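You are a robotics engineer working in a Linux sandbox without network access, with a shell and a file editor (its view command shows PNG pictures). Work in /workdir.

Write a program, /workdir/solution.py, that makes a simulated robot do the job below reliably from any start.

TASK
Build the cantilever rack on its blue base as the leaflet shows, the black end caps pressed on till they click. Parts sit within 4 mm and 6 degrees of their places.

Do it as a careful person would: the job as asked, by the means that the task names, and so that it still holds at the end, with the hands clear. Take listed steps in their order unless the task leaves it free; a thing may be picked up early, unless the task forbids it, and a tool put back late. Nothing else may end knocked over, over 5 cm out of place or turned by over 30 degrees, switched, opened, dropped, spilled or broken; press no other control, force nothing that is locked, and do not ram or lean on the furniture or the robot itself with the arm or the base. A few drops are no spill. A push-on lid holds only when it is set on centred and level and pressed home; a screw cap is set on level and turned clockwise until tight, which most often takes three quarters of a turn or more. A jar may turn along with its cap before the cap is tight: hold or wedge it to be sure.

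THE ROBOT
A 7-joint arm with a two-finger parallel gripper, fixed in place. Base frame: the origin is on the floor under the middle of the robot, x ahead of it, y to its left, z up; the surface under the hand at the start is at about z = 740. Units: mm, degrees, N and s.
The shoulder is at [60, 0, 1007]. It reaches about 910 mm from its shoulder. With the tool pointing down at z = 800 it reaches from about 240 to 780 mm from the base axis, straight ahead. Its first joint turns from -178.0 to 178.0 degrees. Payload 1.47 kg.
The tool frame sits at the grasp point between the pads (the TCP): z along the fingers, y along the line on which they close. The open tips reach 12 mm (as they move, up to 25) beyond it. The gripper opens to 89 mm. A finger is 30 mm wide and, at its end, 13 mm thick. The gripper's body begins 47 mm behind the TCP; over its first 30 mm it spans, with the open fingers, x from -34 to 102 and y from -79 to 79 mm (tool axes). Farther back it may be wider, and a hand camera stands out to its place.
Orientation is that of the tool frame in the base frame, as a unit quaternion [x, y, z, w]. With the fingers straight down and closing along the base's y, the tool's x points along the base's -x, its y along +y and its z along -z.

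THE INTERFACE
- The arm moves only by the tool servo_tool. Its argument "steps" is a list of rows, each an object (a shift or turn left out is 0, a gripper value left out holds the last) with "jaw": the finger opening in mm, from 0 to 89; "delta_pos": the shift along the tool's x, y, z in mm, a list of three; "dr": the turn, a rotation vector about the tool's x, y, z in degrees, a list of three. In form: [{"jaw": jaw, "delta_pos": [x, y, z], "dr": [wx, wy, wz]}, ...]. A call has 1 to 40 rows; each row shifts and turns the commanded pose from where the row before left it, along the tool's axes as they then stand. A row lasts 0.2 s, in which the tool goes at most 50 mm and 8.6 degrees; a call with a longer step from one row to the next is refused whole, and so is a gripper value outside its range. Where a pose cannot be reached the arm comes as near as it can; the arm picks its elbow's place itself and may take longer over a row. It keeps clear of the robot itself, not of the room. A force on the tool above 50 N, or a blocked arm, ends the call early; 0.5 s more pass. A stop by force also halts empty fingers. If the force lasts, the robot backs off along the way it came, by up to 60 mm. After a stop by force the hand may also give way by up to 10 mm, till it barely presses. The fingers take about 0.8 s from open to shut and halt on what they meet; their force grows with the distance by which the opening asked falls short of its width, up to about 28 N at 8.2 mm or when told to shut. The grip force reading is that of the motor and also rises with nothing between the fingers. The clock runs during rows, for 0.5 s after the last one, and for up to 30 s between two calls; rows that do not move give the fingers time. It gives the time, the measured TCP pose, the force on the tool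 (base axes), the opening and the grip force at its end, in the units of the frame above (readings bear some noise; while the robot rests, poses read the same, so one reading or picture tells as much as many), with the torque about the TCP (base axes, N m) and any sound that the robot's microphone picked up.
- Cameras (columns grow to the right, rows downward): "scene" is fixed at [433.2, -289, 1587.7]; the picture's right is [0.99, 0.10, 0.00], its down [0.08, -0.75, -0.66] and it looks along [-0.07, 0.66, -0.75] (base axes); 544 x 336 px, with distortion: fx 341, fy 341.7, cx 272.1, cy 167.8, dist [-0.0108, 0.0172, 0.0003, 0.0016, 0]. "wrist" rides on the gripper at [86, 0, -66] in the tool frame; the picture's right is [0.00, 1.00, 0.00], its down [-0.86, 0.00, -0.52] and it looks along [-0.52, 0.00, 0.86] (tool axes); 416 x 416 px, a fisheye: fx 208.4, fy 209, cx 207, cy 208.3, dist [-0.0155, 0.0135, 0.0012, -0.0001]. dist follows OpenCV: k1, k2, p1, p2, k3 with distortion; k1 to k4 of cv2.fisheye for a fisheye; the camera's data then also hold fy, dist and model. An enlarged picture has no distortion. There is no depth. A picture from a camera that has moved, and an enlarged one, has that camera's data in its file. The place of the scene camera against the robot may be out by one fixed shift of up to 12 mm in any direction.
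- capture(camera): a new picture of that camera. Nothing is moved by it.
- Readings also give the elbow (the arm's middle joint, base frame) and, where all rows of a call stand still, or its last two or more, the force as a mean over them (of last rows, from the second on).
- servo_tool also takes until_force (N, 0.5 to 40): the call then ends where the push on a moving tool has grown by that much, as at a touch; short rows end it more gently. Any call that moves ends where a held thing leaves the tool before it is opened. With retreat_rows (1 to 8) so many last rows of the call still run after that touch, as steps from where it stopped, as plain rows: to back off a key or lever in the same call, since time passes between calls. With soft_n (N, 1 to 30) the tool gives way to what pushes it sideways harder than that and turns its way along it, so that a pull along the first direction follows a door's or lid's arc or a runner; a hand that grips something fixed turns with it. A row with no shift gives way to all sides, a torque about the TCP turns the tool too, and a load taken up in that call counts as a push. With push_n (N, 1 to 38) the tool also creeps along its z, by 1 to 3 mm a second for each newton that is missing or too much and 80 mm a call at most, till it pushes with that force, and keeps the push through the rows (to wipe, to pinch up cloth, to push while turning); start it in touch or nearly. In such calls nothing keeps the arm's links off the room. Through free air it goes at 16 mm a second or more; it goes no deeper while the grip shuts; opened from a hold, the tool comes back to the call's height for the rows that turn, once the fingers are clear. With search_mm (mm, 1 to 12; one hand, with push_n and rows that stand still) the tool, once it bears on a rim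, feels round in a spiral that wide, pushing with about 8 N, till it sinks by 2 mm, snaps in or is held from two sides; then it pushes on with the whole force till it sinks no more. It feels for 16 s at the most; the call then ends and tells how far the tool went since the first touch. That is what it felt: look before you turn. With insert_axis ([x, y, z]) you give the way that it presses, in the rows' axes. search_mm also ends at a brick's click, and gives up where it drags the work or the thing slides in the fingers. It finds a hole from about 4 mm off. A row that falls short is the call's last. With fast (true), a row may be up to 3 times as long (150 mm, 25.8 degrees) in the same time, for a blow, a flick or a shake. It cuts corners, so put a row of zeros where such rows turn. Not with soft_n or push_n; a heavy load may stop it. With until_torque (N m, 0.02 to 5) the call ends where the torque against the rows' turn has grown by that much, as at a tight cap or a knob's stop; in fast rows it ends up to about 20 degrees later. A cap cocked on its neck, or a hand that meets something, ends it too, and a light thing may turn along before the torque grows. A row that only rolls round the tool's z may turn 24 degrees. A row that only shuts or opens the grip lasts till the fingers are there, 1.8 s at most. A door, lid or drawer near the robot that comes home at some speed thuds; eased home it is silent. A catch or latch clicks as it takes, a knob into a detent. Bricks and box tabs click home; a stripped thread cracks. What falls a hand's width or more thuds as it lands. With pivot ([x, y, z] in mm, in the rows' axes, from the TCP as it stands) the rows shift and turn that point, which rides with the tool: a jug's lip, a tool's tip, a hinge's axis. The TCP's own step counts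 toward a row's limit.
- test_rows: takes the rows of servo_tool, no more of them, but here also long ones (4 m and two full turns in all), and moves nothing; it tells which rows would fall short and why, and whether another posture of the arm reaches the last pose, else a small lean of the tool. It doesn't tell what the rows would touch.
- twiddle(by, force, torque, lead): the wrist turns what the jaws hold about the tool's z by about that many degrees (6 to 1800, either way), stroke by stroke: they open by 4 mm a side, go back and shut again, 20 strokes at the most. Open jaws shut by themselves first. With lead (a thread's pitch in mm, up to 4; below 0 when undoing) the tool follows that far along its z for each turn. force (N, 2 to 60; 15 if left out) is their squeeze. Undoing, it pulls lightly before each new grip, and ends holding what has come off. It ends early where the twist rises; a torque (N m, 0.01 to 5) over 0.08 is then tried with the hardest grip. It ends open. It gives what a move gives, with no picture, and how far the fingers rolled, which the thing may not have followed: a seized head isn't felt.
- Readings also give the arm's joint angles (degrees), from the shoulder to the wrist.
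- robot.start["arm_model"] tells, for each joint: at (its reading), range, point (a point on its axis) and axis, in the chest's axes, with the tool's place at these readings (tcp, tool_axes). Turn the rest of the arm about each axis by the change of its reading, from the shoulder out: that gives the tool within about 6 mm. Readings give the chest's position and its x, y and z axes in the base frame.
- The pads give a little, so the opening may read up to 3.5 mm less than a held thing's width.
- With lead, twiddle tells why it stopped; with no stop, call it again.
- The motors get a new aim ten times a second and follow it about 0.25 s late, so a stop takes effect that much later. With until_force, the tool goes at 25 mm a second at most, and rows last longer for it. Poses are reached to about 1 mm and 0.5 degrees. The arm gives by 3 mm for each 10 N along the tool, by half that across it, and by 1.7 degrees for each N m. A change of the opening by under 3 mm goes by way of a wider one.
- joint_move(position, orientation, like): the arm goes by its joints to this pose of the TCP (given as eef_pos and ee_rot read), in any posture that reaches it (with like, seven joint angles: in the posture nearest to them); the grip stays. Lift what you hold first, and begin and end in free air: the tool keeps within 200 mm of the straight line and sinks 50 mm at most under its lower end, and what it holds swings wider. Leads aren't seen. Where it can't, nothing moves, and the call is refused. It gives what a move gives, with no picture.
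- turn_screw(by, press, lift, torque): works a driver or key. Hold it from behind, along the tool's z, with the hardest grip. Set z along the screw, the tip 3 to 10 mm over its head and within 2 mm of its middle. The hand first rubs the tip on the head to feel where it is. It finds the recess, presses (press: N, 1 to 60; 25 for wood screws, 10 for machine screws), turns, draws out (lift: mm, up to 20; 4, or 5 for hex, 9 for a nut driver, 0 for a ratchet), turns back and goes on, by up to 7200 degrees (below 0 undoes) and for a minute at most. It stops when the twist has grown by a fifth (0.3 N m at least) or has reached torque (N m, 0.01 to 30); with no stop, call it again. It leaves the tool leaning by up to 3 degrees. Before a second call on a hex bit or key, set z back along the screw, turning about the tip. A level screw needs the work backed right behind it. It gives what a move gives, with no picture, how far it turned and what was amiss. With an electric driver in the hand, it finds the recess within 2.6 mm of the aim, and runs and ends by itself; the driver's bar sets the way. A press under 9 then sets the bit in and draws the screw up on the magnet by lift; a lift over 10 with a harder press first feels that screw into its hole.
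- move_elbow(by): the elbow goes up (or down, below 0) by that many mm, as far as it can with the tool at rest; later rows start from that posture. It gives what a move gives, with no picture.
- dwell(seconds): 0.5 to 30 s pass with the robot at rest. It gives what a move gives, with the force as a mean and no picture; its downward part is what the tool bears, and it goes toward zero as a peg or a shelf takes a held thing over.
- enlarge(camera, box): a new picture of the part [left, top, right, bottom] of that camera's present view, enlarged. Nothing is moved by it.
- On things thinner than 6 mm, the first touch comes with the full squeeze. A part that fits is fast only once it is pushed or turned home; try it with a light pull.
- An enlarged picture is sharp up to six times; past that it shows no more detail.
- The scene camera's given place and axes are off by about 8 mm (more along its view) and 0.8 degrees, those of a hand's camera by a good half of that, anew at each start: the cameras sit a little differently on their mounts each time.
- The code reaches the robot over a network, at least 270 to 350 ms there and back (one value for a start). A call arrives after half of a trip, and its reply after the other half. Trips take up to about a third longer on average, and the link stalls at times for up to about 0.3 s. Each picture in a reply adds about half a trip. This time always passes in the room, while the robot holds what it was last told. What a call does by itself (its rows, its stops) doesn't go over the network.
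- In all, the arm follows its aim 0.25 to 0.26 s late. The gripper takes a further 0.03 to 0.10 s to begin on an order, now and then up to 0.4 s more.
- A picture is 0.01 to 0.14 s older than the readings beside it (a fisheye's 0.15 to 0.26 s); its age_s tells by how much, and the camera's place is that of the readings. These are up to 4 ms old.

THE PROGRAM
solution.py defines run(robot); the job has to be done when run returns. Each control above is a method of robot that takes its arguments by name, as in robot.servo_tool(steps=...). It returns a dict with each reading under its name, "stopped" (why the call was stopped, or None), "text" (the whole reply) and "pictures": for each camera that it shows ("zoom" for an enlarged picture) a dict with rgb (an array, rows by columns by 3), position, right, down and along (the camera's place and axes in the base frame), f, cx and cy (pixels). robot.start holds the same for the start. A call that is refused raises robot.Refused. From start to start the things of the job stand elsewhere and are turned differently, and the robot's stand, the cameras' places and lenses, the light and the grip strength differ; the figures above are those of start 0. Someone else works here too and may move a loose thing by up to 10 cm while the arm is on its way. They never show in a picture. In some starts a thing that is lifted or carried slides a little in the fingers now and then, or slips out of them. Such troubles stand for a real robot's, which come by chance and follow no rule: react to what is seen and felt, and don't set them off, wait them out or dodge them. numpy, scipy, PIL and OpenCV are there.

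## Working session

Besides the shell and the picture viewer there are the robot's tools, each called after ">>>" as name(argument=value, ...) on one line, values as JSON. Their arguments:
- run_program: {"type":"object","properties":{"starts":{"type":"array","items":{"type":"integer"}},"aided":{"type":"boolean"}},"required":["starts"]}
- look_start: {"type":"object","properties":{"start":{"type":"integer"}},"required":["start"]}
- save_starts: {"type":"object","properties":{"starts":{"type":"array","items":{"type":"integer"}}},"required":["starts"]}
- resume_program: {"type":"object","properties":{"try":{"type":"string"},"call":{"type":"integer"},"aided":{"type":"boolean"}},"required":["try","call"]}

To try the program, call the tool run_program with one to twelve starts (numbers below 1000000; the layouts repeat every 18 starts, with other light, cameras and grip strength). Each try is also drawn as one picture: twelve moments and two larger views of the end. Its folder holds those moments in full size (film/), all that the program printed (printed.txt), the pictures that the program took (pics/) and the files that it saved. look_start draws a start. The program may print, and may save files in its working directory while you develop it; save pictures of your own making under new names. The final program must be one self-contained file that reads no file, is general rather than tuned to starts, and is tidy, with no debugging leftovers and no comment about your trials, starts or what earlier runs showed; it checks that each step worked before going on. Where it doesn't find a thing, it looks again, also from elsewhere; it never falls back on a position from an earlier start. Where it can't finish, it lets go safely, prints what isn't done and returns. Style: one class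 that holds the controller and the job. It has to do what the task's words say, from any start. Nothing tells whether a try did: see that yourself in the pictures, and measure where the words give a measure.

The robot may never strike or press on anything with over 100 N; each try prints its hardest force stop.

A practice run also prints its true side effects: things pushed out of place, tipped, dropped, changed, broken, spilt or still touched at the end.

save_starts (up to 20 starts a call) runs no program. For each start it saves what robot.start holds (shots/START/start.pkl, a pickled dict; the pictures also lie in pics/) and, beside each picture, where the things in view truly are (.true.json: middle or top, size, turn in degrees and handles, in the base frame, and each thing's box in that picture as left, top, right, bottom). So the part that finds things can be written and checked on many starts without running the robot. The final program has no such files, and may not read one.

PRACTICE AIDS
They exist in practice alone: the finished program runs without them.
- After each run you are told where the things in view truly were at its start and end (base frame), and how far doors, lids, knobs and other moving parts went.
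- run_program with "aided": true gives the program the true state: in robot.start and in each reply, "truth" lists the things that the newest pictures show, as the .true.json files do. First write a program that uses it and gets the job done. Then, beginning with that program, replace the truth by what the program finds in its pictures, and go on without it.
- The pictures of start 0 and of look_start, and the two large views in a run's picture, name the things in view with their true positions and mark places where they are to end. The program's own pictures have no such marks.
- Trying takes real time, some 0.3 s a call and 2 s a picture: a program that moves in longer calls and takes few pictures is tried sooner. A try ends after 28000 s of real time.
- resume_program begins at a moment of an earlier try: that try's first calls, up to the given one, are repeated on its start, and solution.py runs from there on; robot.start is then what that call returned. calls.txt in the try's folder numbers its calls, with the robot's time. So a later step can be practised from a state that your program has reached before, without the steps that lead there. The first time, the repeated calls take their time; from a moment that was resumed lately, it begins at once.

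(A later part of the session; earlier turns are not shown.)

```bash
cd /workdir/dev; wc -l src/*.py; cat src/f_class.py src/h_move.py
```

```text
   148 src/a_geometry.py
    87 src/b_shapes.py
   128 src/c_robot.py
   285 src/d_vision.py
   151 src/e_grasps.py
    34 src/f_class.py
   363 src/g_see.py
   257 src/h_move.py
   341 src/i_plan.py
   331 src/j_act.py
   342 src/k_job.py
  2467 total


class Stuck(Exception):
    """A move didn't work out; the job goes on from what is known then."""


class RackBuilder:
    """Sees, plans and builds."""

    def __init__(self, robot):
        self.robot = robot
        self.reading = robot.start
        self.tool = frame(Rotation.from_quat(self.reading['ee_rot']).as_matrix(), self.reading['eef_pos'])
        self.bias = np.zeros(3)     # of the tool's readings against those of its camera
        self.resting = False
        self.heard = ''
        self.mount = CAMERA
        self.greys = []
        self.table = None
        self.things = []
        self.doubts = []            # spots at which things may not be as they are known
        self.reserved = np.array([box(1200, 1200, (TABLE_Z, 1005))])
        self.held = None
        self.grip = None            # the held part's pose in the tool's frame
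        self.firm_grip = None       # that pose as it was when the part was taken or last slid
        self.width = 0.0
        self.errands = []           # parts to be set aside
        self.rejected = []          # spots at which a close look didn't bear out a part
        self.barred = []            # postures to which the arm didn't get
        self.surveys = self.pushes = self.shoves = 0
        self.unfound = 0            # how many parts the last look over the whole table left missing
        self.failed = {kind: [] for kind in PARTS}      # the grasps tried since a part of that kind last went home
        self.steps = leaflet_steps()
        self.random = np.random.default_rng(0)
    # ------------------------------------------------------------ moving

    def call(self, control, **arguments):
        reply = getattr(self.robot, control)(**arguments)
        self.resting = control in ('dwell', 'enlarge')
        self.heard += str(reply.get('heard', ''))
        if 'eef_pos' in reply:
            self.reading = reply
            self.tool = frame(Rotation.from_quat(reply['ee_rot']).as_matrix(), reply['eef_pos'] - self.bias)
            self.carry_along()
            if self.held and (reply['finger_gap'] < 3 or 'left the tool' in str(reply['stopped'])):
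                lost, self.held = self.held, None
                self.forget(lost)
                raise Stuck(f'the {lost.kind} slipped out of the fingers')
        return reply

    def forget(self, thing):
        """Strike a thing from what is known, and note its spot for another look."""
        self.things.remove(thing)
        self.doubts.append(thing.pose[:3, 3].copy())
        if thing.slot:
            thing.slot.part = None

    def loose_near(self, boxes, reach, *without):
        return [thing for thing in self.loose() if thing not in without
                and clearance((thing.pose @ SHAPES[thing.kind].boxes)[None], boxes, reach)[0] < reach]

    def doubt_near(self, boxes, reach, *without):
        """Note the loose parts within reach of these boxes for another look, since they may be disturbed."""
        self.doubts += [thing.pose[:3, 3].copy() for thing in self.loose_near(boxes, reach, *without)]

    def carry_along(self):
        if self.held:
            self.held.pose = self.tool @ self.grip

    @property
    def joints(self):
        return np.array(self.reading['joint angles'], float)

    def obstacles(self, *without):
        """The boxes of all that stands on the table and around it, but these things and what is held."""
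        boxes = [self.scenery(self.held, *without)[0], [POLE, COLUMN], self.reserved]
        return np.concatenate(boxes + [leaflet.pose @ LEAFLET_BACK for leaflet in self.all_of('leaflet')])

    def free_space(self, joints, enough):
        """How near the arm, the hand and what it holds come to anything in each posture."""
        body = np.concatenate([HAND, fingers(self.reading['finger_gap'])]
                              + ([self.grip @ SHAPES[self.held.kind].boxes] if self.held else []))
        obstacles = np.concatenate([self.obstacles(), [GROUND]])
        return np.minimum(clearance(tool_poses(joints)[:, None] @ body, obstacles, enough),
                          self.arm_space(joints, enough))

    def arm_space(self, joints, enough, *without):
        obstacles = np.concatenate([self.obstacles(*without), [GROUND]])
        return clearance(link_boxes(joints), obstacles[(obstacles != COLUMN).any((1, 2))], enough)

    def is_free(self, start, end):
        """Whether the way between two postures, straight in the joints, keeps well clear of everything."""
        share = np.linspace(0, 1, int(np.abs(end - start).max() / 2.5) + 3)
        joints = start + share[:, None] * (end - start)
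        space = self.free_space(joints, 30)
        places = tool_poses(joints)[:, :3, 3]
        need = [min(space[k] - 1, 16) + 0.1 * np.linalg.norm(places - places[k], axis=1) for k in (0, -1)]
        return (space >= np.minimum(np.minimum(*need), 25)).all()

    def hazard(self, joints):
        """Infinite in postures in which the hand is plainly in the way of something tall.

        Otherwise it is roughly the chance that a held part would end on the floor if it fell there.
        """
        tools, boxes = tool_poses(joints), self.obstacles()
        tall = boxes[(moved(boxes, CORNERS)[..., 2].max(1) > TABLE_Z + 150) & (halves(boxes).max(1) > 30)]
        blocked = tools[:, 2, 3] < TABLE_Z + 20
        for back, reach in ((0, 22), (110, 50)):
            blocked |= box_distance(tools[:, :3, 3] - back * tools[:, :3, 2], tall).min(1) < reach
        if not self.held:
            return np.where(blocked, np.inf, 0)
        places = (tools @ self.grip)[:, :3, 3]
        fall = np.exp(np.minimum(-self.inset(places) / (15 + 0.45 * np.abs(places[:, 2] - TABLE_Z)), 0.7))
        return np.where(blocked, np.inf, fall / 2)

    def waypoints(self, ends):
        """Postures that lie scattered round two postures, above them and between them, and some with the arm drawn in."""
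        near = ends[0] + np.r_[np.zeros(36), np.ones(36), self.random.random(60)][:, None] * (ends[1] - ends[0])
        poses = tool_poses(near)
        poses[72:, 2, 3] = tool_poses(ends)[:, 2, 3].min()
        for pose, offset in zip(poses, self.random.uniform((-200, -150, 0), (240, 150, 400), (len(near), 3))):
            pose[:3, 3] += turn(z=azimuth(pose[:3, 3]))[:3, :3] @ offset * self.random.uniform(0.2, 1)
        guess = near.copy()
        guess[::2, 2] *= self.random.random(len(near) // 2)
        over, reached = solve_joints(poses, guess, 7)
        tucked = ends[0] + self.random.integers(0, 3, (16, 7)) / 2 * (ends[1] - ends[0])
        tucked[:, 1:4:2] = self.random.uniform((-30, 60), (15, 120), (16, 2))
        jittered = self.random.normal(np.repeat(ends, 16, axis=0), 9)
        nodes = np.vstack([over[reached & (np.abs(over - near).max(1) < 90)], tucked, jittered])
        return nodes[np.isfinite(awkwardness(nodes))]

    def route(self, goal, direct, effort):
        """A short free way from here to the posture goal; with a part in the hand, a low one over the table."""
        ends = np.array([self.joints, goal])
        if direct and not self.held and self.is_free(*ends):
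            return [goal]
        nodes = np.vstack([self.waypoints(ends) for _ in range(effort)])
        space = self.free_space(nodes, 60)
        nodes, cramp = np.vstack([ends, nodes[space > 26]]), np.r_[0, 0, 60 - space[space > 26]]
        first, second = np.triu_indices(len(nodes), 1)
        steps, length = nodes[second] - nodes[first], np.zeros((len(nodes),) * 2)
        risk = sum(self.hazard(nodes[first] + share * steps) for share in (0.2, 0.5, 0.8))
        length[first, second] = (np.linalg.norm(steps * (1, 1, 1, 1, 0.4, 0.4, 0.2), axis=1) + 20) * (1 + 8 * risk)
        length += length.T + 20 + cramp + cramp[:, None]
        if not direct:
            length[0, 1] = length[1, 0] = np.inf
        free = set()
        for _ in range(400):
            distance, previous = dijkstra(length, indices=0, return_predecessors=True)
            if np.isinf(distance[1]):
                break
            way = [1]
            while way[0]:
                way.insert(0, previous[way[0]])
            for i, j in sorted(set(zip(way, way[1:])) - free, key=min):
                if not self.is_free(nodes[i], nodes[j]):
                    length[i, j] = length[j, i] = np.inf
                    for k in {i, j} - {0, 1}:
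                        length[k] += 6
                    break
                free.add((i, j))
            else:
                return list(nodes[way[1:]])
        return []

    def swing_to(self, goal):
        """Move the joints straight to this posture, in legs that keep near the straight line."""
        start = self.joints
        span = np.abs(goal - start).max()
        places = tool_poses(start + np.linspace(0, 1, 9)[:, None] * (goal - start))[:, :3, 3]
        bulge = np.linalg.norm(places - np.linspace(places[0], places[-1], 9), axis=1).max()
        if bulge < 110 and places[:, 2].min() > places[[0, -1], 2].min() - 25 and span < 170:
            pose = tool_poses(goal[None])[0]
            try:
                return span < 0.3 or self.check(self.call(
                    'joint_move', position=pose[:3, 3].tolist(), like=goal.tolist(),
                    orientation=Rotation.from_matrix(pose[:3, :3]).as_quat().tolist()))
            except self.robot.Refused:
                if span < 30:
                    raise
        self.swing_to((start + goal) / 2)
        return self.swing_to(goal)

    def check(self, reply):
        """A move that was to be free and was stopped has met something that isn't known."""
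        if reply['stopped']:
            self.doubts.append(self.tool[:3, 3].copy())
            raise Stuck(f"a move was stopped: {reply['stopped']}")

    def travel(self, goal):
        """Go to this posture by a free way."""
        direct = True
        for effort in (1, 1, 2, 3):
            try:
                for joints in self.route(goal, direct, effort):
                    self.swing_to(joints)
                    if (joints == goal).all():
                        return
            except self.robot.Refused:
                direct = False
        raise Stuck('there is no free way')

    def go(self, tool, like):
        """Bring the tool to this pose by a free way, in a posture like the given one."""
        joints, reached = solve_joints(tool[None], like[None])
        try:
            if not reached[0]:
                raise Stuck('a pose is out of reach')
            self.travel(joints[0])
        except Stuck:
            self.barred.append(like)
            raise

    def glide(self, *poses, pace=40.0, **options):
        """Move the tool through these poses on straight lines, at pace mm a row, then let it come to rest."""
        rows, last = [], self.tool
        for pose in poses:
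            step = difference(last, pose)
            count = int(max(np.linalg.norm(step[:3]) / pace, np.linalg.norm(step[3:]) / 7)) + 1
            for aim in [stepped(last, step * (k + 1) / count) for k in range(count)]:
                row = difference(last, aim).round(1)
                rows.append({'delta_pos': row[:3].tolist(), 'dr': row[3:].tolist()})
                last = stepped(last, row)
        rows.append({})
        for first in range(0, len(rows), 40):
            reply = self.call('servo_tool', steps=rows[first:first + 40], **options)
            if reply['stopped']:
                break
        return reply

    def set_jaw(self, gap):
        return self.call('servo_tool', steps=[{'jaw': float(gap)}])

    # ------------------------------------------------------------ looking

    def photograph(self, points, least=26):
        """An enlarged picture of these points from where the hand is."""
        if not self.resting:
            self.call('dwell', seconds=0.5)
        lens = self.robot.start['pictures']['wrist']
        shown = np.isinf(ray_hits(self.mount[:3, 3], moved(inverse(self.tool), points), HAND[:3])).all(1)
        local = moved(inverse(self.tool @ self.mount), points[shown] if shown.any() else points)
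        angle = np.arctan2(np.hypot(*local[:, :2].T), local[:, 2])
        pixels = unit(local[:, :2]) * angle[:, None] * lens['f'] + (lens['cx'], lens['cy'])
        half = np.clip(np.ptp(pixels, axis=0).max() / 2, least, 0.68 * lens['f'])
        middle = np.clip((pixels.min(0) + pixels.max(0)) / 2, half, np.array(lens['rgb'].shape[1::-1]) - half)
        reply = self.call('enlarge', camera='wrist', box=np.r_[middle - half, middle + half].astype(int).tolist())
        view = self.make_view(reply['pictures']['zoom'], self.reading['finger_gap'])
        self.bias += 0.3 * (self.tool - view.tool)[:3, 3]
        self.tool = view.tool
        self.carry_along()
        return view

    def look(self, centre, reach, earlier=(), distances=(300, 380, 460), leans=(12, 24, 36), rolls=(0,), near=None):
        """Picture a disc from a free place, and from another side than the earlier views do."""
        poses, slants = [], []
        for distance, lean, heading, roll in product(distances, leans, range(0, 360, 30), rolls):
            back = (turn(z=heading) @ turn(y=lean))[:3, 2]
            place = centre + distance * back
            outward = turn(z=azimuth(place) + roll)[:3, 0]
            side = unit(np.cross(outward, back))
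            axes = np.array([np.cross(back, side), side, -back]).T
            poses.append(frame(axes, place) @ turn(y=min(20, 2500 / reach + 3)) @ shift(*-CAMERA[:3, 3]))
            slants.append(np.r_[back, distance])
        slants = np.array(slants)
        joints, cost = postures(np.array(poses))
        cost += slants[:, 3] / 150 + np.abs(joints - (self.joints if near is None else near)).max(1) / 90
        cost += 2 * (slants[:, 2] > np.cos(np.radians(min(leans) + 1)))
        for view in earlier:
            parallax = np.degrees(np.arccos(slants[:, :3] @ unit((view.tool @ CAMERA)[:3, 3] - centre) * 0.9999))
            cost += (np.maximum(45 - parallax, 0) / 18) ** 2
        tall = self.scenery(self.held)[0]
        tall = tall[box_distance(centre[None], tall)[0] > 25]
        if len(tall):
            hits = ray_hits(centre, centre + slants[:, :3], tall @ np.diag([1.2, 1.2, 1.2, 1]))
            cost += 5 * (hits.min(1) < slants[:, 3])
        good = np.flatnonzero(np.isfinite(cost))
        good = good[self.free_space(joints[good], 30) >= 30]
        for k in good[np.argsort(cost[good])][:4]:
            try:
                self.travel(joints[k])
            except Stuck:
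                continue
            return [self.photograph(centre + reach * np.r_[np.eye(3)[:2], -np.eye(3)[:2]] @ unit(poses[k][:3, :3].T))]
        return []

    def look_round(self, centre, reach, sides, **options):
        views = []
        for _ in range(sides):
            views += self.look(centre, reach, views, **options)
        return views
```

```bash
cd /workdir/dev; cat src/i_plan.py
```

```text
    # ------------------------------------------------------------ planning

    def loose(self, *kinds):
        return [thing for thing in self.things
                if thing.kind in (kinds or PARTS) and thing.slot is None and thing is not self.held]

    def rack(self):
        return [slot.part for step in self.steps for slot in step if slot.part]

    @staticmethod
    def site(pose, cost=0.0, way=WAY_DOWN, thing=None, slot=None, askew=0.0, anyhow=False):
        """A pose at which a part is taken or left, its way there, and how much wider than usual the fingers open."""
        return Record(pose=pose, cost=cost, way=way, thing=thing, slot=slot, askew=askew, anyhow=anyhow)

    def is_clear(self, kind, pose, way, least, *without):
        """Whether a part has room on its way to this pose."""
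        shifts = np.vstack([np.linspace(a, b, 5)[:-1] for a, b in zip(way, way[1:])])
        bodies = displaced(pose[None], shifts[None])[0][:, None] @ SHAPES[kind].boxes
        return clearance(bodies, self.obstacles(*without), least + 1).min() > least

    def sources(self, thing, awkward):
        """The sites at which a part can be taken as it lies and lifted straight up.

        The awkward ones are lifted aslant, or have the hand askew, so that the closing fingers turn the part.
        """
        kind, pose = thing.kind, thing.pose
        cost = 2 * thing.tries + 25 * (not self.is_clear(kind, pose, WAY_DOWN, -3, thing))
        if kind == 'pin' and abs(pose[2, 2]) < 0.8:
            pose = pose @ turn(z=np.degrees(np.arctan2(pose[2, 1], pose[2, 0])))
        ways = [(WAY_DOWN, cost)]
        if awkward:
            slanted = [moved(turn(z=heading) @ turn(y=lean), WAY_DOWN) for heading in range(0, 360, 45) for lean in (25, 50)]
            ways += [(way, 2 * thing.tries + 3) for way in slanted if self.is_clear(kind, pose, way, -1.5, thing)]
        sites = [self.site(pose @ same, price, way, thing) for way, price in ways for same in SYMMETRIES.get(kind, [turn()])]
        spine = pose @ SPINES[kind][0]
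        if awkward and abs(spine[2, 2]) < 0.8:
            reach = int(SHAPES[kind].reach / 35)
            for step, angle in product(range(-reach, reach + 1), (-40, -20, 20, 40)):
                middle = spine[:3, 3] + 28 * step * spine[:3, 2]
                turned = shift(*middle) @ turn(z=angle) @ shift(*-middle) @ pose
                sites.append(self.site(turned, cost + 4 + abs(angle) / 4, thing=thing, askew=abs(angle)))
        return sites

    def goals(self, slots):
        sites = []
        for slot in slots:
            seat = seat_of(slot)
            if self.is_clear(slot.kind, seat, way_in(slot.kind, seat), -1, *self.rack()):
                sites += [self.site(seat @ same, slot.misses, way_in(slot.kind, seat), slot=slot)
                          for same in SYMMETRIES.get(slot.kind, [turn()])]
        return sites

    def inset(self, points):
        """How far these points lie within the table's edge."""
        return -box_distance(points.reshape(-1, 3) * (1, 1, 0) + TABLE_Z * UP, self.table.top[None]).reshape(points.shape[:-1])

    def roominess(self, points, reach, *without):
        """More for spots that have room for a thing, are easy to reach and lie far from anything tall."""
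        boxes = np.concatenate([self.obstacles(*without), [self.steps[0][0].part.pose @ RACK_ROOM]])
        distance = box_distance(points, boxes)
        tall = moved(boxes, CORNERS)[:, :, 2].max(1) > TABLE_Z + 90
        inset = self.inset(points)
        return (np.minimum(np.minimum(distance.min(1), inset - 25), reach + 40) + 0.2 * np.minimum(inset, 180)
                + np.interp(distance[:, tall].min(1), (0, 120, 250), (0, 40, 60)) - 0.4 * np.maximum(np.abs(radius(points) - 460) - 70, 0))

    def free_spots(self, reach, count):
        """The roomiest spots of the table, each with a cost for what it lacks against the best one."""
        cells = self.table.cells[::3, ::3].reshape(-1, 3)
        merit, spots = self.roominess(cells, reach), []
        best = merit.max()
        for _ in range(count):
            spots.append((cells[merit.argmax()], min((best - merit.max()) / 20, 4)))
            merit[np.linalg.norm(cells - spots[-1][0], axis=1) < 100] = -np.inf
        return spots

    def stations(self, kind, rests=None):
        """Sites on free spots of the table at which a part can be set down. Long parts fit fewer of the spots."""
        form = SHAPES[kind]
        spots = self.free_spots(min(form.reach, 70), 12 if form.reach > 100 else 5)
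        sites = []
        for (spot, lack), (rest, cost), heading in product(spots, rests or RESTS[kind], range(0, 360, 30)):
            pose = turn(z=azimuth(spot) + heading) @ rest
            pose[:3, 3] = spot - UP * moved(pose, form.vertices)[:, 2].min()
            sites.append(self.site(pose, cost + lack))
        bodies = np.array([site.pose for site in sites])[:, None] @ form.boxes
        inset = self.inset(moved(bodies, CORNERS)).min((1, 2))
        room = clearance(bodies, self.obstacles(), 25)
        return [site for site, free, gap in zip(sites, room, inset) if free > 20 and gap > 35]

    def drops(self, thing):
        """Sites at which a part can be let go just as it is turned now, on the table or a little above it."""
        return [self.site(shift(z=z) @ site.pose, site.cost + DROP + z / 2)
                for site in self.stations(thing.kind, [(frame(thing.pose[:3, :3]), 0)]) for z in (0, 6, 14)]

    def access(self, sites, grasps, widths):
        """What it costs to have the hand at each site with its grasp and width, and the arm's posture there."""
        tools = np.array([site.pose for site in sites]) @ grasps
        gaps = np.minimum(widths + PLAY + [site.askew for site in sites], WIDE_OPEN)
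        sizes, which = np.unique(np.c_[gaps, gaps - widths], axis=0, return_inverse=True)
        hands = np.array([fingers(gap, stroke) for gap, stroke in sizes])[which]
        cost, joints = np.zeros(len(sites)), np.zeros((len(sites), 7))
        ways = np.array([site.way for site in sites])
        back = standoff(tools)[:, :3, 3] - tools[:, :3, 3]
        inward = -40 * tools[:, :3, 2]
        path = displaced(tools, np.stack([ways[:, 2], ways[:, 1] / 2, ways[:, 1], ways[:, :2].mean(1), ways[:, 0],
                                          inward / 2, inward, back], axis=1))
        for thing in dict.fromkeys(site.thing for site in sites):
            solid = np.concatenate([self.obstacles(thing), [GROUND]])
            todo = np.flatnonzero([site.thing is thing for site in sites])
            for stages, (body, least, enough) in product((slice(1), slice(1, None)), ((hands, 1.2, 4), (HAND, 2, 16))):
                bodies = path[todo, stages, None] @ (HAND if body is HAND else body[todo, None])
                gap = clearance(bodies.reshape(len(todo), np.prod(bodies.shape[1:3]), 4, 4), solid, enough)
                cost[todo] += np.where(gap > least, enough / 7 * ((enough - gap) / (enough - least)) ** 2, np.inf)
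                todo = todo[gap > least]
            todo = todo[[sites[k].askew > 0 for k in todo]]
            if len(todo):
                bodies = tools[todo, None] @ np.array([np.r_[fingers(gap), HAND] for gap in gaps[todo]])
                cost[todo[clearance(bodies, thing.pose @ SHAPES[thing.kind].boxes, 2) < 1.5]] = np.inf
        todo = np.flatnonzero(np.isfinite(cost))
        joints[todo], price = postures(tools[todo])
        cost[todo] += price / 2 + sum(6 * (np.abs(joints[todo] - like).max(1, initial=0) < 12) for like in self.barred)
        for stage in (0, 4, 7):
            todo = np.flatnonzero(np.isfinite(cost))
            there, reached = solve_joints(path[todo, stage], joints[todo], 5)
            reached &= (np.abs(there - joints[todo]).max(1, initial=0) < 50) & (self.arm_space(there, 15) > 12)
            cost[todo] += np.where(reached, awkwardness(there) / 6, np.inf)
        return cost, joints

    def basic_costs(self, sites, grasps, widths, quality, touches, strains):
        """What each site costs with each grasp before any obstacle but the table is heeded."""
        poses = np.array([site.pose for site in sites])
        sizes, which = np.unique(widths, return_inverse=True)
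        tips = np.array([fingers(width + PLAY)[:2] for width in sizes])[which]
        ends = np.concatenate([grasps[:, None] @ tips, grasps[:, None] @ HAND[1:5]], axis=1)
        corners = moved(ends, CORNERS).reshape(-1, 3).astype(np.float32)
        ups, up = np.unique(poses[:, 2, :3].round(4), axis=0, return_inverse=True)
        lowest = np.array([(corners @ row).reshape(len(grasps), -1).min(1) for row in ups])[up] + poses[:, 2, 3:]
        slant = np.degrees(np.arccos(np.clip(-poses[:, 2, :3] @ grasps[:, :3, 2].T, -1, 1)))
        cost = np.array([site.cost for site in sites])[:, None] + quality + (slant / 60) ** 2
        cost += (np.maximum(np.abs(poses[:, 2, :3] @ strains.T) - 16, 0) / 3) ** 2
        for row, site in zip(cost, sites):
            if site.askew:
                row[np.linalg.norm(moved(site.pose - site.thing.pose, touches), axis=1) > 7] = np.inf
                row[np.abs(grasps[:, :3, 1] @ SPINES[site.thing.kind][0][:3, 2]) > 0.5] = np.inf
        return np.where((lowest > TABLE_Z + 1.2) & (slant < 97), cost, np.inf)

    def plan(self, kind, sources, stations, goals):
        """The first move of the cheapest chain that brings a part from the hand or from a source to a goal.

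        A link of the chain is a site and a grasp. Links start with a guessed cost, and those on the most
        promising chains are worked out until a whole chain is known.
        """
        if not goals or not (sources or self.held):
            return None
        table = GRASPS[kind]
        if self.held:
            table = [np.concatenate([column, [row]])
                     for column, row in zip(table, (inverse(self.grip), self.width, 0, 0 * UP, 0 * UP))]
        grasps, widths = table[:2]
        sites = sources + stations + goals
        start, via, end = np.split(np.arange(len(sites)), np.cumsum([len(sources), len(stations)]))
        basic = self.basic_costs(sites, *table)
        for row, site in zip(basic, sources):
            for failed in self.failed[kind]:
                row += 4 * ((np.abs(site.pose @ grasps - site.thing.pose @ failed) @ (30, 30, 30, 1)).max(1) < 20)
        if self.held and self.held.tries > 1:
            basic[end, -1] += 10 * self.held.tries
        cost, known, joints = basic + 2.5, np.zeros(basic.shape, bool), {}
        while True:
            taken = np.r_[np.full(len(grasps) - 1, np.inf), 0] if self.held else cost[start].min(0)
            before, after = [taken], [cost[end].min(0)]
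            for reach in (before, after) * 3:
                rest = (cost[via] + reach[-1]).min(1, keepdims=True) + 3
                reach.append(np.minimum(reach[-1], (cost[via] + rest).min(0, initial=np.inf)))
            through = cost.copy()
            through[start] += after[-1]
            through[end] += before[-1]
            through[via] += 3 + np.minimum(before[-1] + (cost[via] + after[-1]).min(1, keepdims=True),
                                           after[-1] + (cost[via] + before[-1]).min(1, keepdims=True))
            total = (before[-1] + after[0]).min()
            if np.isinf(total):
                return None
            if not (~known & (through < total + 1e-6)).any():
                break
            order = np.argsort(np.where(known, np.inf, through), axis=None)[:250 + known.sum() // 4]
            i, j = np.unravel_index(order[(~known & np.isfinite(through)).ravel()[order]], cost.shape)
            price, posture = self.access([sites[k] for k in i], grasps[j], widths[j])
            cost[i, j], known[i, j] = basic[i, j] + price, True
            joints.update(zip(zip(i, j), posture))
        if self.held:
            j = len(grasps) - 1
            i = np.r_[via, end][through[np.r_[via, end], j].argmin()]
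        else:
            i, j = np.unravel_index(through[start].argmin(), cost[start].shape)
        return Record(site=sites[i], grasp=grasps[j], width=widths[j], joints=joints[i, j], cost=total)

    def plan_from(self, things, stations, goals):
        """A plan for one of these loose parts; an awkward one only if there is no other."""
        for awkward in (False, True) if things else ():
            move = self.plan(things[0].kind, [site for thing in things for site in self.sources(thing, awkward)],
                             stations, goals)
            if move:
                return move
        return None

    def plan_aside(self, thing):
        """A plan for taking a part to a free spot."""
        return self.plan_from([thing], [], self.stations(thing.kind) + self.drops(thing)) or self.plan_snatch(thing)

    def tracks(self, thing):
        """The strokes by which a part can be pushed freely towards the open, each with its gain in room."""
        form, pose = SHAPES[thing.kind], thing.pose
        middle, solid = moved(pose, form.centre[None])[0], self.obstacles(thing)
        least = min(clearance((shift(z=3) @ pose @ form.boxes)[None], solid, 0)[0], 0) - 1
        tracks = []
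        for heading in range(0, 360, 10):
            strokes = np.arange(10, 91, 10)[:, None] * turn(z=heading)[:3, 0]
            free = clearance(displaced(pose[None], strokes[None] + 3 * UP)[0][:, None] @ form.boxes, solid, 0) > least
            free &= self.inset(middle + strokes) > min(self.inset(middle) - 2, 45)
            free &= radius(middle + strokes) < max(radius(middle) + 10, 760)
            strokes = strokes[:free.cumprod().sum()][2::3]
            room = self.roominess(np.vstack([middle, middle + strokes]), form.reach, thing)
            tracks += [(stroke, gain) for stroke, gain in zip(strokes, room[1:] - room[0]) if gain > -20]
        return tracks

    def reaching_turns(self, thing):
        """Random poses of the hand about its shut fingertips in which it can reach the table next to a part."""
        angles = self.random.uniform((0, 0, -12), (360, 72, 12), (30000, 3))
        angles[:, 2] += 90 * self.random.integers(4, size=len(angles))
        turns = np.tile(np.eye(4), (len(angles), 1, 1))
        turns[:, :3, :3] = Rotation.from_euler('ZYZ', angles, degrees=True).as_matrix()
        turns = turns @ turn(x=180) @ shift(z=-fingertip(0))
        turns[:, 2, 3] -= moved(turns[:, None] @ fingers(0)[:4], CORNERS)[..., 2].min((1, 2))
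        places = thing.pose[:3, 3] + SHAPES[thing.kind].reach * self.random.uniform(-1, 1, (len(turns), 1, 3)) * (1, 1, 0)
        tools = displaced(turns, places)[:, 0]
        good = np.flatnonzero(in_reach(tools))
        good = good[clearance(tools[good, None] @ HAND, np.concatenate([self.obstacles(thing), [GROUND]]), 4) > 3][:5000]
        return turns[good[np.isfinite(postures(tools[good])[1])]]

    def straddle(self, thing, tools):
        """These poses of the hand, centred on a small part.

        With each come the part's span between the fingers, the share of its length that they catch, and the room to spare.
        """
        form, local = SHAPES[thing.kind], inverse(tools) @ thing.pose
        spine = moved(local, np.linspace(-1, 1, 20)[:, None] * form.vertices[:, 2].max() * UP)
        caught = ((np.abs(spine[..., 0]) < 14) & (spine[..., 2] < fingertip(0) - 1.5)).mean(1)
        good = np.flatnonzero((caught > 0.2) & (np.abs(tools[:, 2, 1]) < 0.25) & in_reach(tools))[:3000]
        skin = moved(local[good], np.vstack([form.edge[::3], form.face[::3]]))
        between = (np.abs(skin[..., 0]) < 19) & (skin[..., 2] < fingertip(0) + 3)
        low, high = np.where(between, skin[..., 1], 99).min(1), np.where(between, skin[..., 1], -99).max(1)
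        tools, spans = tools[good], np.ceil(high - low).astype(int)
        tools[:, :3, 3] += tools[:, :3, 1] * (low + high)[:, None] / 2
        jaws = np.array([np.r_[fingers(span + 6, PLAY), HAND] for span in range(50)])[spans]
        return tools, spans, caught[good], clearance(tools[:, None] @ jaws, np.concatenate([self.obstacles(thing), [GROUND]]), 3)

    def plan_snatch(self, thing):
        """A plan for taking a small part anyhow, bred from random tries; it may end up askew in the fingers."""
        turns = self.reaching_turns(thing) if thing.kind in SYMMETRIES and thing.tries < 4 else []
        if len(turns) == 0:
            return None
        foot = np.r_[thing.pose[:2, 3], moved(thing.pose, SHAPES[thing.kind].vertices)[:, 2].min()]
        places = foot + self.random.uniform((-28, -28, 1.5), (28, 28, 7), (40000, 1, 3))
        broods = [self.straddle(thing, displaced(self.random.choice(turns, len(places)), places)[:, 0])]
        for spread in (2.5, 1.5, 1, 0.7):
            tools, _, caught, room = broods[-1]
            parents = tools[np.argsort(-room - 3 * caught)[:400]]
            parents = np.repeat(parents[np.isfinite(postures(parents)[1])][:150], 20, axis=0) @ shift(z=fingertip(0))
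            changes = motions(*self.random.normal(0, spread, (2, len(parents), 3)) * [[[1]], [[1.5]]])
            broods.append(self.straddle(thing, parents @ changes @ shift(z=-fingertip(0))))
        tools, spans, caught, room = (np.concatenate(column) for column in zip(*broods))
        ways = [site for site in self.sources(thing, True) if not site.askew]
        odds = np.exp([-site.cost / 2 for site in ways])
        sites = [self.site(thing.pose, site.cost, site.way, thing, anyhow=True)
                 for site in self.random.choice(ways, len(tools), p=odds / odds.sum())]
        prices = [site.cost for site in sites] + 3 * tools[:, 2, 2] - 8 * caught - room
        return self.cheapest(sites, tools, spans + 6 - PLAY, np.where(room > 1.2, prices, np.inf))

    def cheapest(self, sites, tools, widths, prices):
        """The move to the best of these sites at which the hand has room, each with its own pose of the tool."""
        order = np.argsort(prices)[:np.isfinite(prices).sum()]
        for some in np.array_split(order, 5) if len(order) > 4 else ():
            grasps = inverse(sites[0].pose) @ tools[some]
            cost, joints = self.access([sites[k] for k in some], grasps, widths[some])
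            k = np.argmin(cost + prices[some])
            if np.isfinite(cost[k]):
                return Record(site=sites[some[k]], grasp=grasps[k], width=widths[some[k]], joints=joints[k], cost=cost[k])
        return None

    def plan_shove(self, thing):
        """A plan for shoving the rack a little away from a part that lies on the table hard by its base."""
        middle = moved(thing.pose, SHAPES[thing.kind].centre[None])
        rails = self.steps[0][0].part.pose @ SHAPES['base'].boxes[:4]
        distances = box_distance(middle, rails)[0]
        if self.shoves > 1 or distances.min() > 25 or middle[0, 2] > TABLE_Z + 20:
            return None
        nearest = moved(rails, np.clip(moved(inverse(rails), middle), -1, 1))[distances.argmin(), 0]
        way, turns = unit((nearest - middle[0]) * (1, 1, 0)), self.reaching_turns(thing)
        aside = self.random.uniform(-70, 70, (len(turns), 1, 1))
        tools = displaced(turns, np.r_[nearest[:2], TABLE_Z + 4] + aside * np.cross(UP, way))[:, 0]
        ahead = (moved(tools[:, None] @ fingers(0)[:4], CORNERS) - nearest) @ way
        tools = displaced(tools, -(ahead.max((1, 2)) + np.array([[3], [-1]])).T[..., None] * way)
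        low = rails @ shift(z=-0.4)
        good = np.flatnonzero(clearance(tools[:, 1:] @ fingers(0)[:2], low, 1) < 0)[:600]
        if len(good) == 0:
            return None
        sites = [self.site(np.eye(4), way=0 * WAY_DOWN)] * len(good)
        cost, joints = self.access(sites, tools[good, 0], np.full(len(good), -PLAY))
        cost += np.abs(aside[good, 0, 0]) / 15
        k = cost.argmin()
        return Record(tool=tools[good[k], 0], stroke=(28, 18)[self.shoves] * way, joints=joints[k]) if np.isfinite(cost[k]) else None

    def plan_push(self, thing):
        """A plan for pushing a part towards the open with the shut fingertips, chosen among random tries."""
        form, pose = SHAPES[thing.kind], thing.pose
        tracks = self.tracks(thing)
        turns = self.reaching_turns(thing) if tracks and self.pushes < 16 else []
        if len(turns) == 0:
            return None
        middle, tips = moved(pose, form.centre[None])[0], fingers(0)[:4]
        foot = moved(pose, form.vertices)[:, 2].min()
        sites, tools = [], []
        for k, n in self.random.integers((len(tracks), len(turns)), size=(8000, 2)):
            (stroke, gain), way = tracks[k], unit(tracks[k][0])
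            aside, height = self.random.uniform((-18, foot + 2), (18, max(middle[2], foot + 5)))
            tools.append(shift(*np.r_[middle[:2], height] + aside * np.cross(UP, way)) @ turns[n])
            cost = 7 * (1 + turns[n, 2, 2]) + abs(way @ turns[n, :3, 0]) + abs(aside) / 6 + (height - foot) / 6 - gain / 8
            sites.append(self.site(pose, cost, np.array([stroke + 40 * UP, stroke, 0 * UP]), thing))
        backs = unit(np.array([site.way[1] for site in sites]))[:, None] * np.arange(-form.reach - 35, 9, 3)[:, None]
        tools = displaced(np.array(tools), backs)
        size = halves(form.boxes[0])
        core = pose @ form.boxes[:1] @ np.diag(np.r_[(size - size.min() + 0.5) / size, 1])
        miss = clearance((tools[:, :, None] @ tips).reshape(len(sites), -1, 4, 4), core, 2)
        good = miss < 2
        gaps = clearance(tools.reshape(-1, 1, 4, 4) @ tips, pose @ form.boxes, 3).reshape(len(sites), -1)
        tools = tools[np.arange(len(sites)), (gaps < 2).argmax(1) - 1]
        for back in (0, 20, 40):
            good &= clearance(tools[:, None] @ shift(z=-back) @ np.r_[fingers(0), HAND], pose @ form.boxes, 2) > 1.5
        prices = np.where(good, [site.cost for site in sites] + np.maximum(miss + 1.5, 0), np.inf)
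        return self.cheapest(sites, tools, np.full(len(sites), -PLAY), prices)
```

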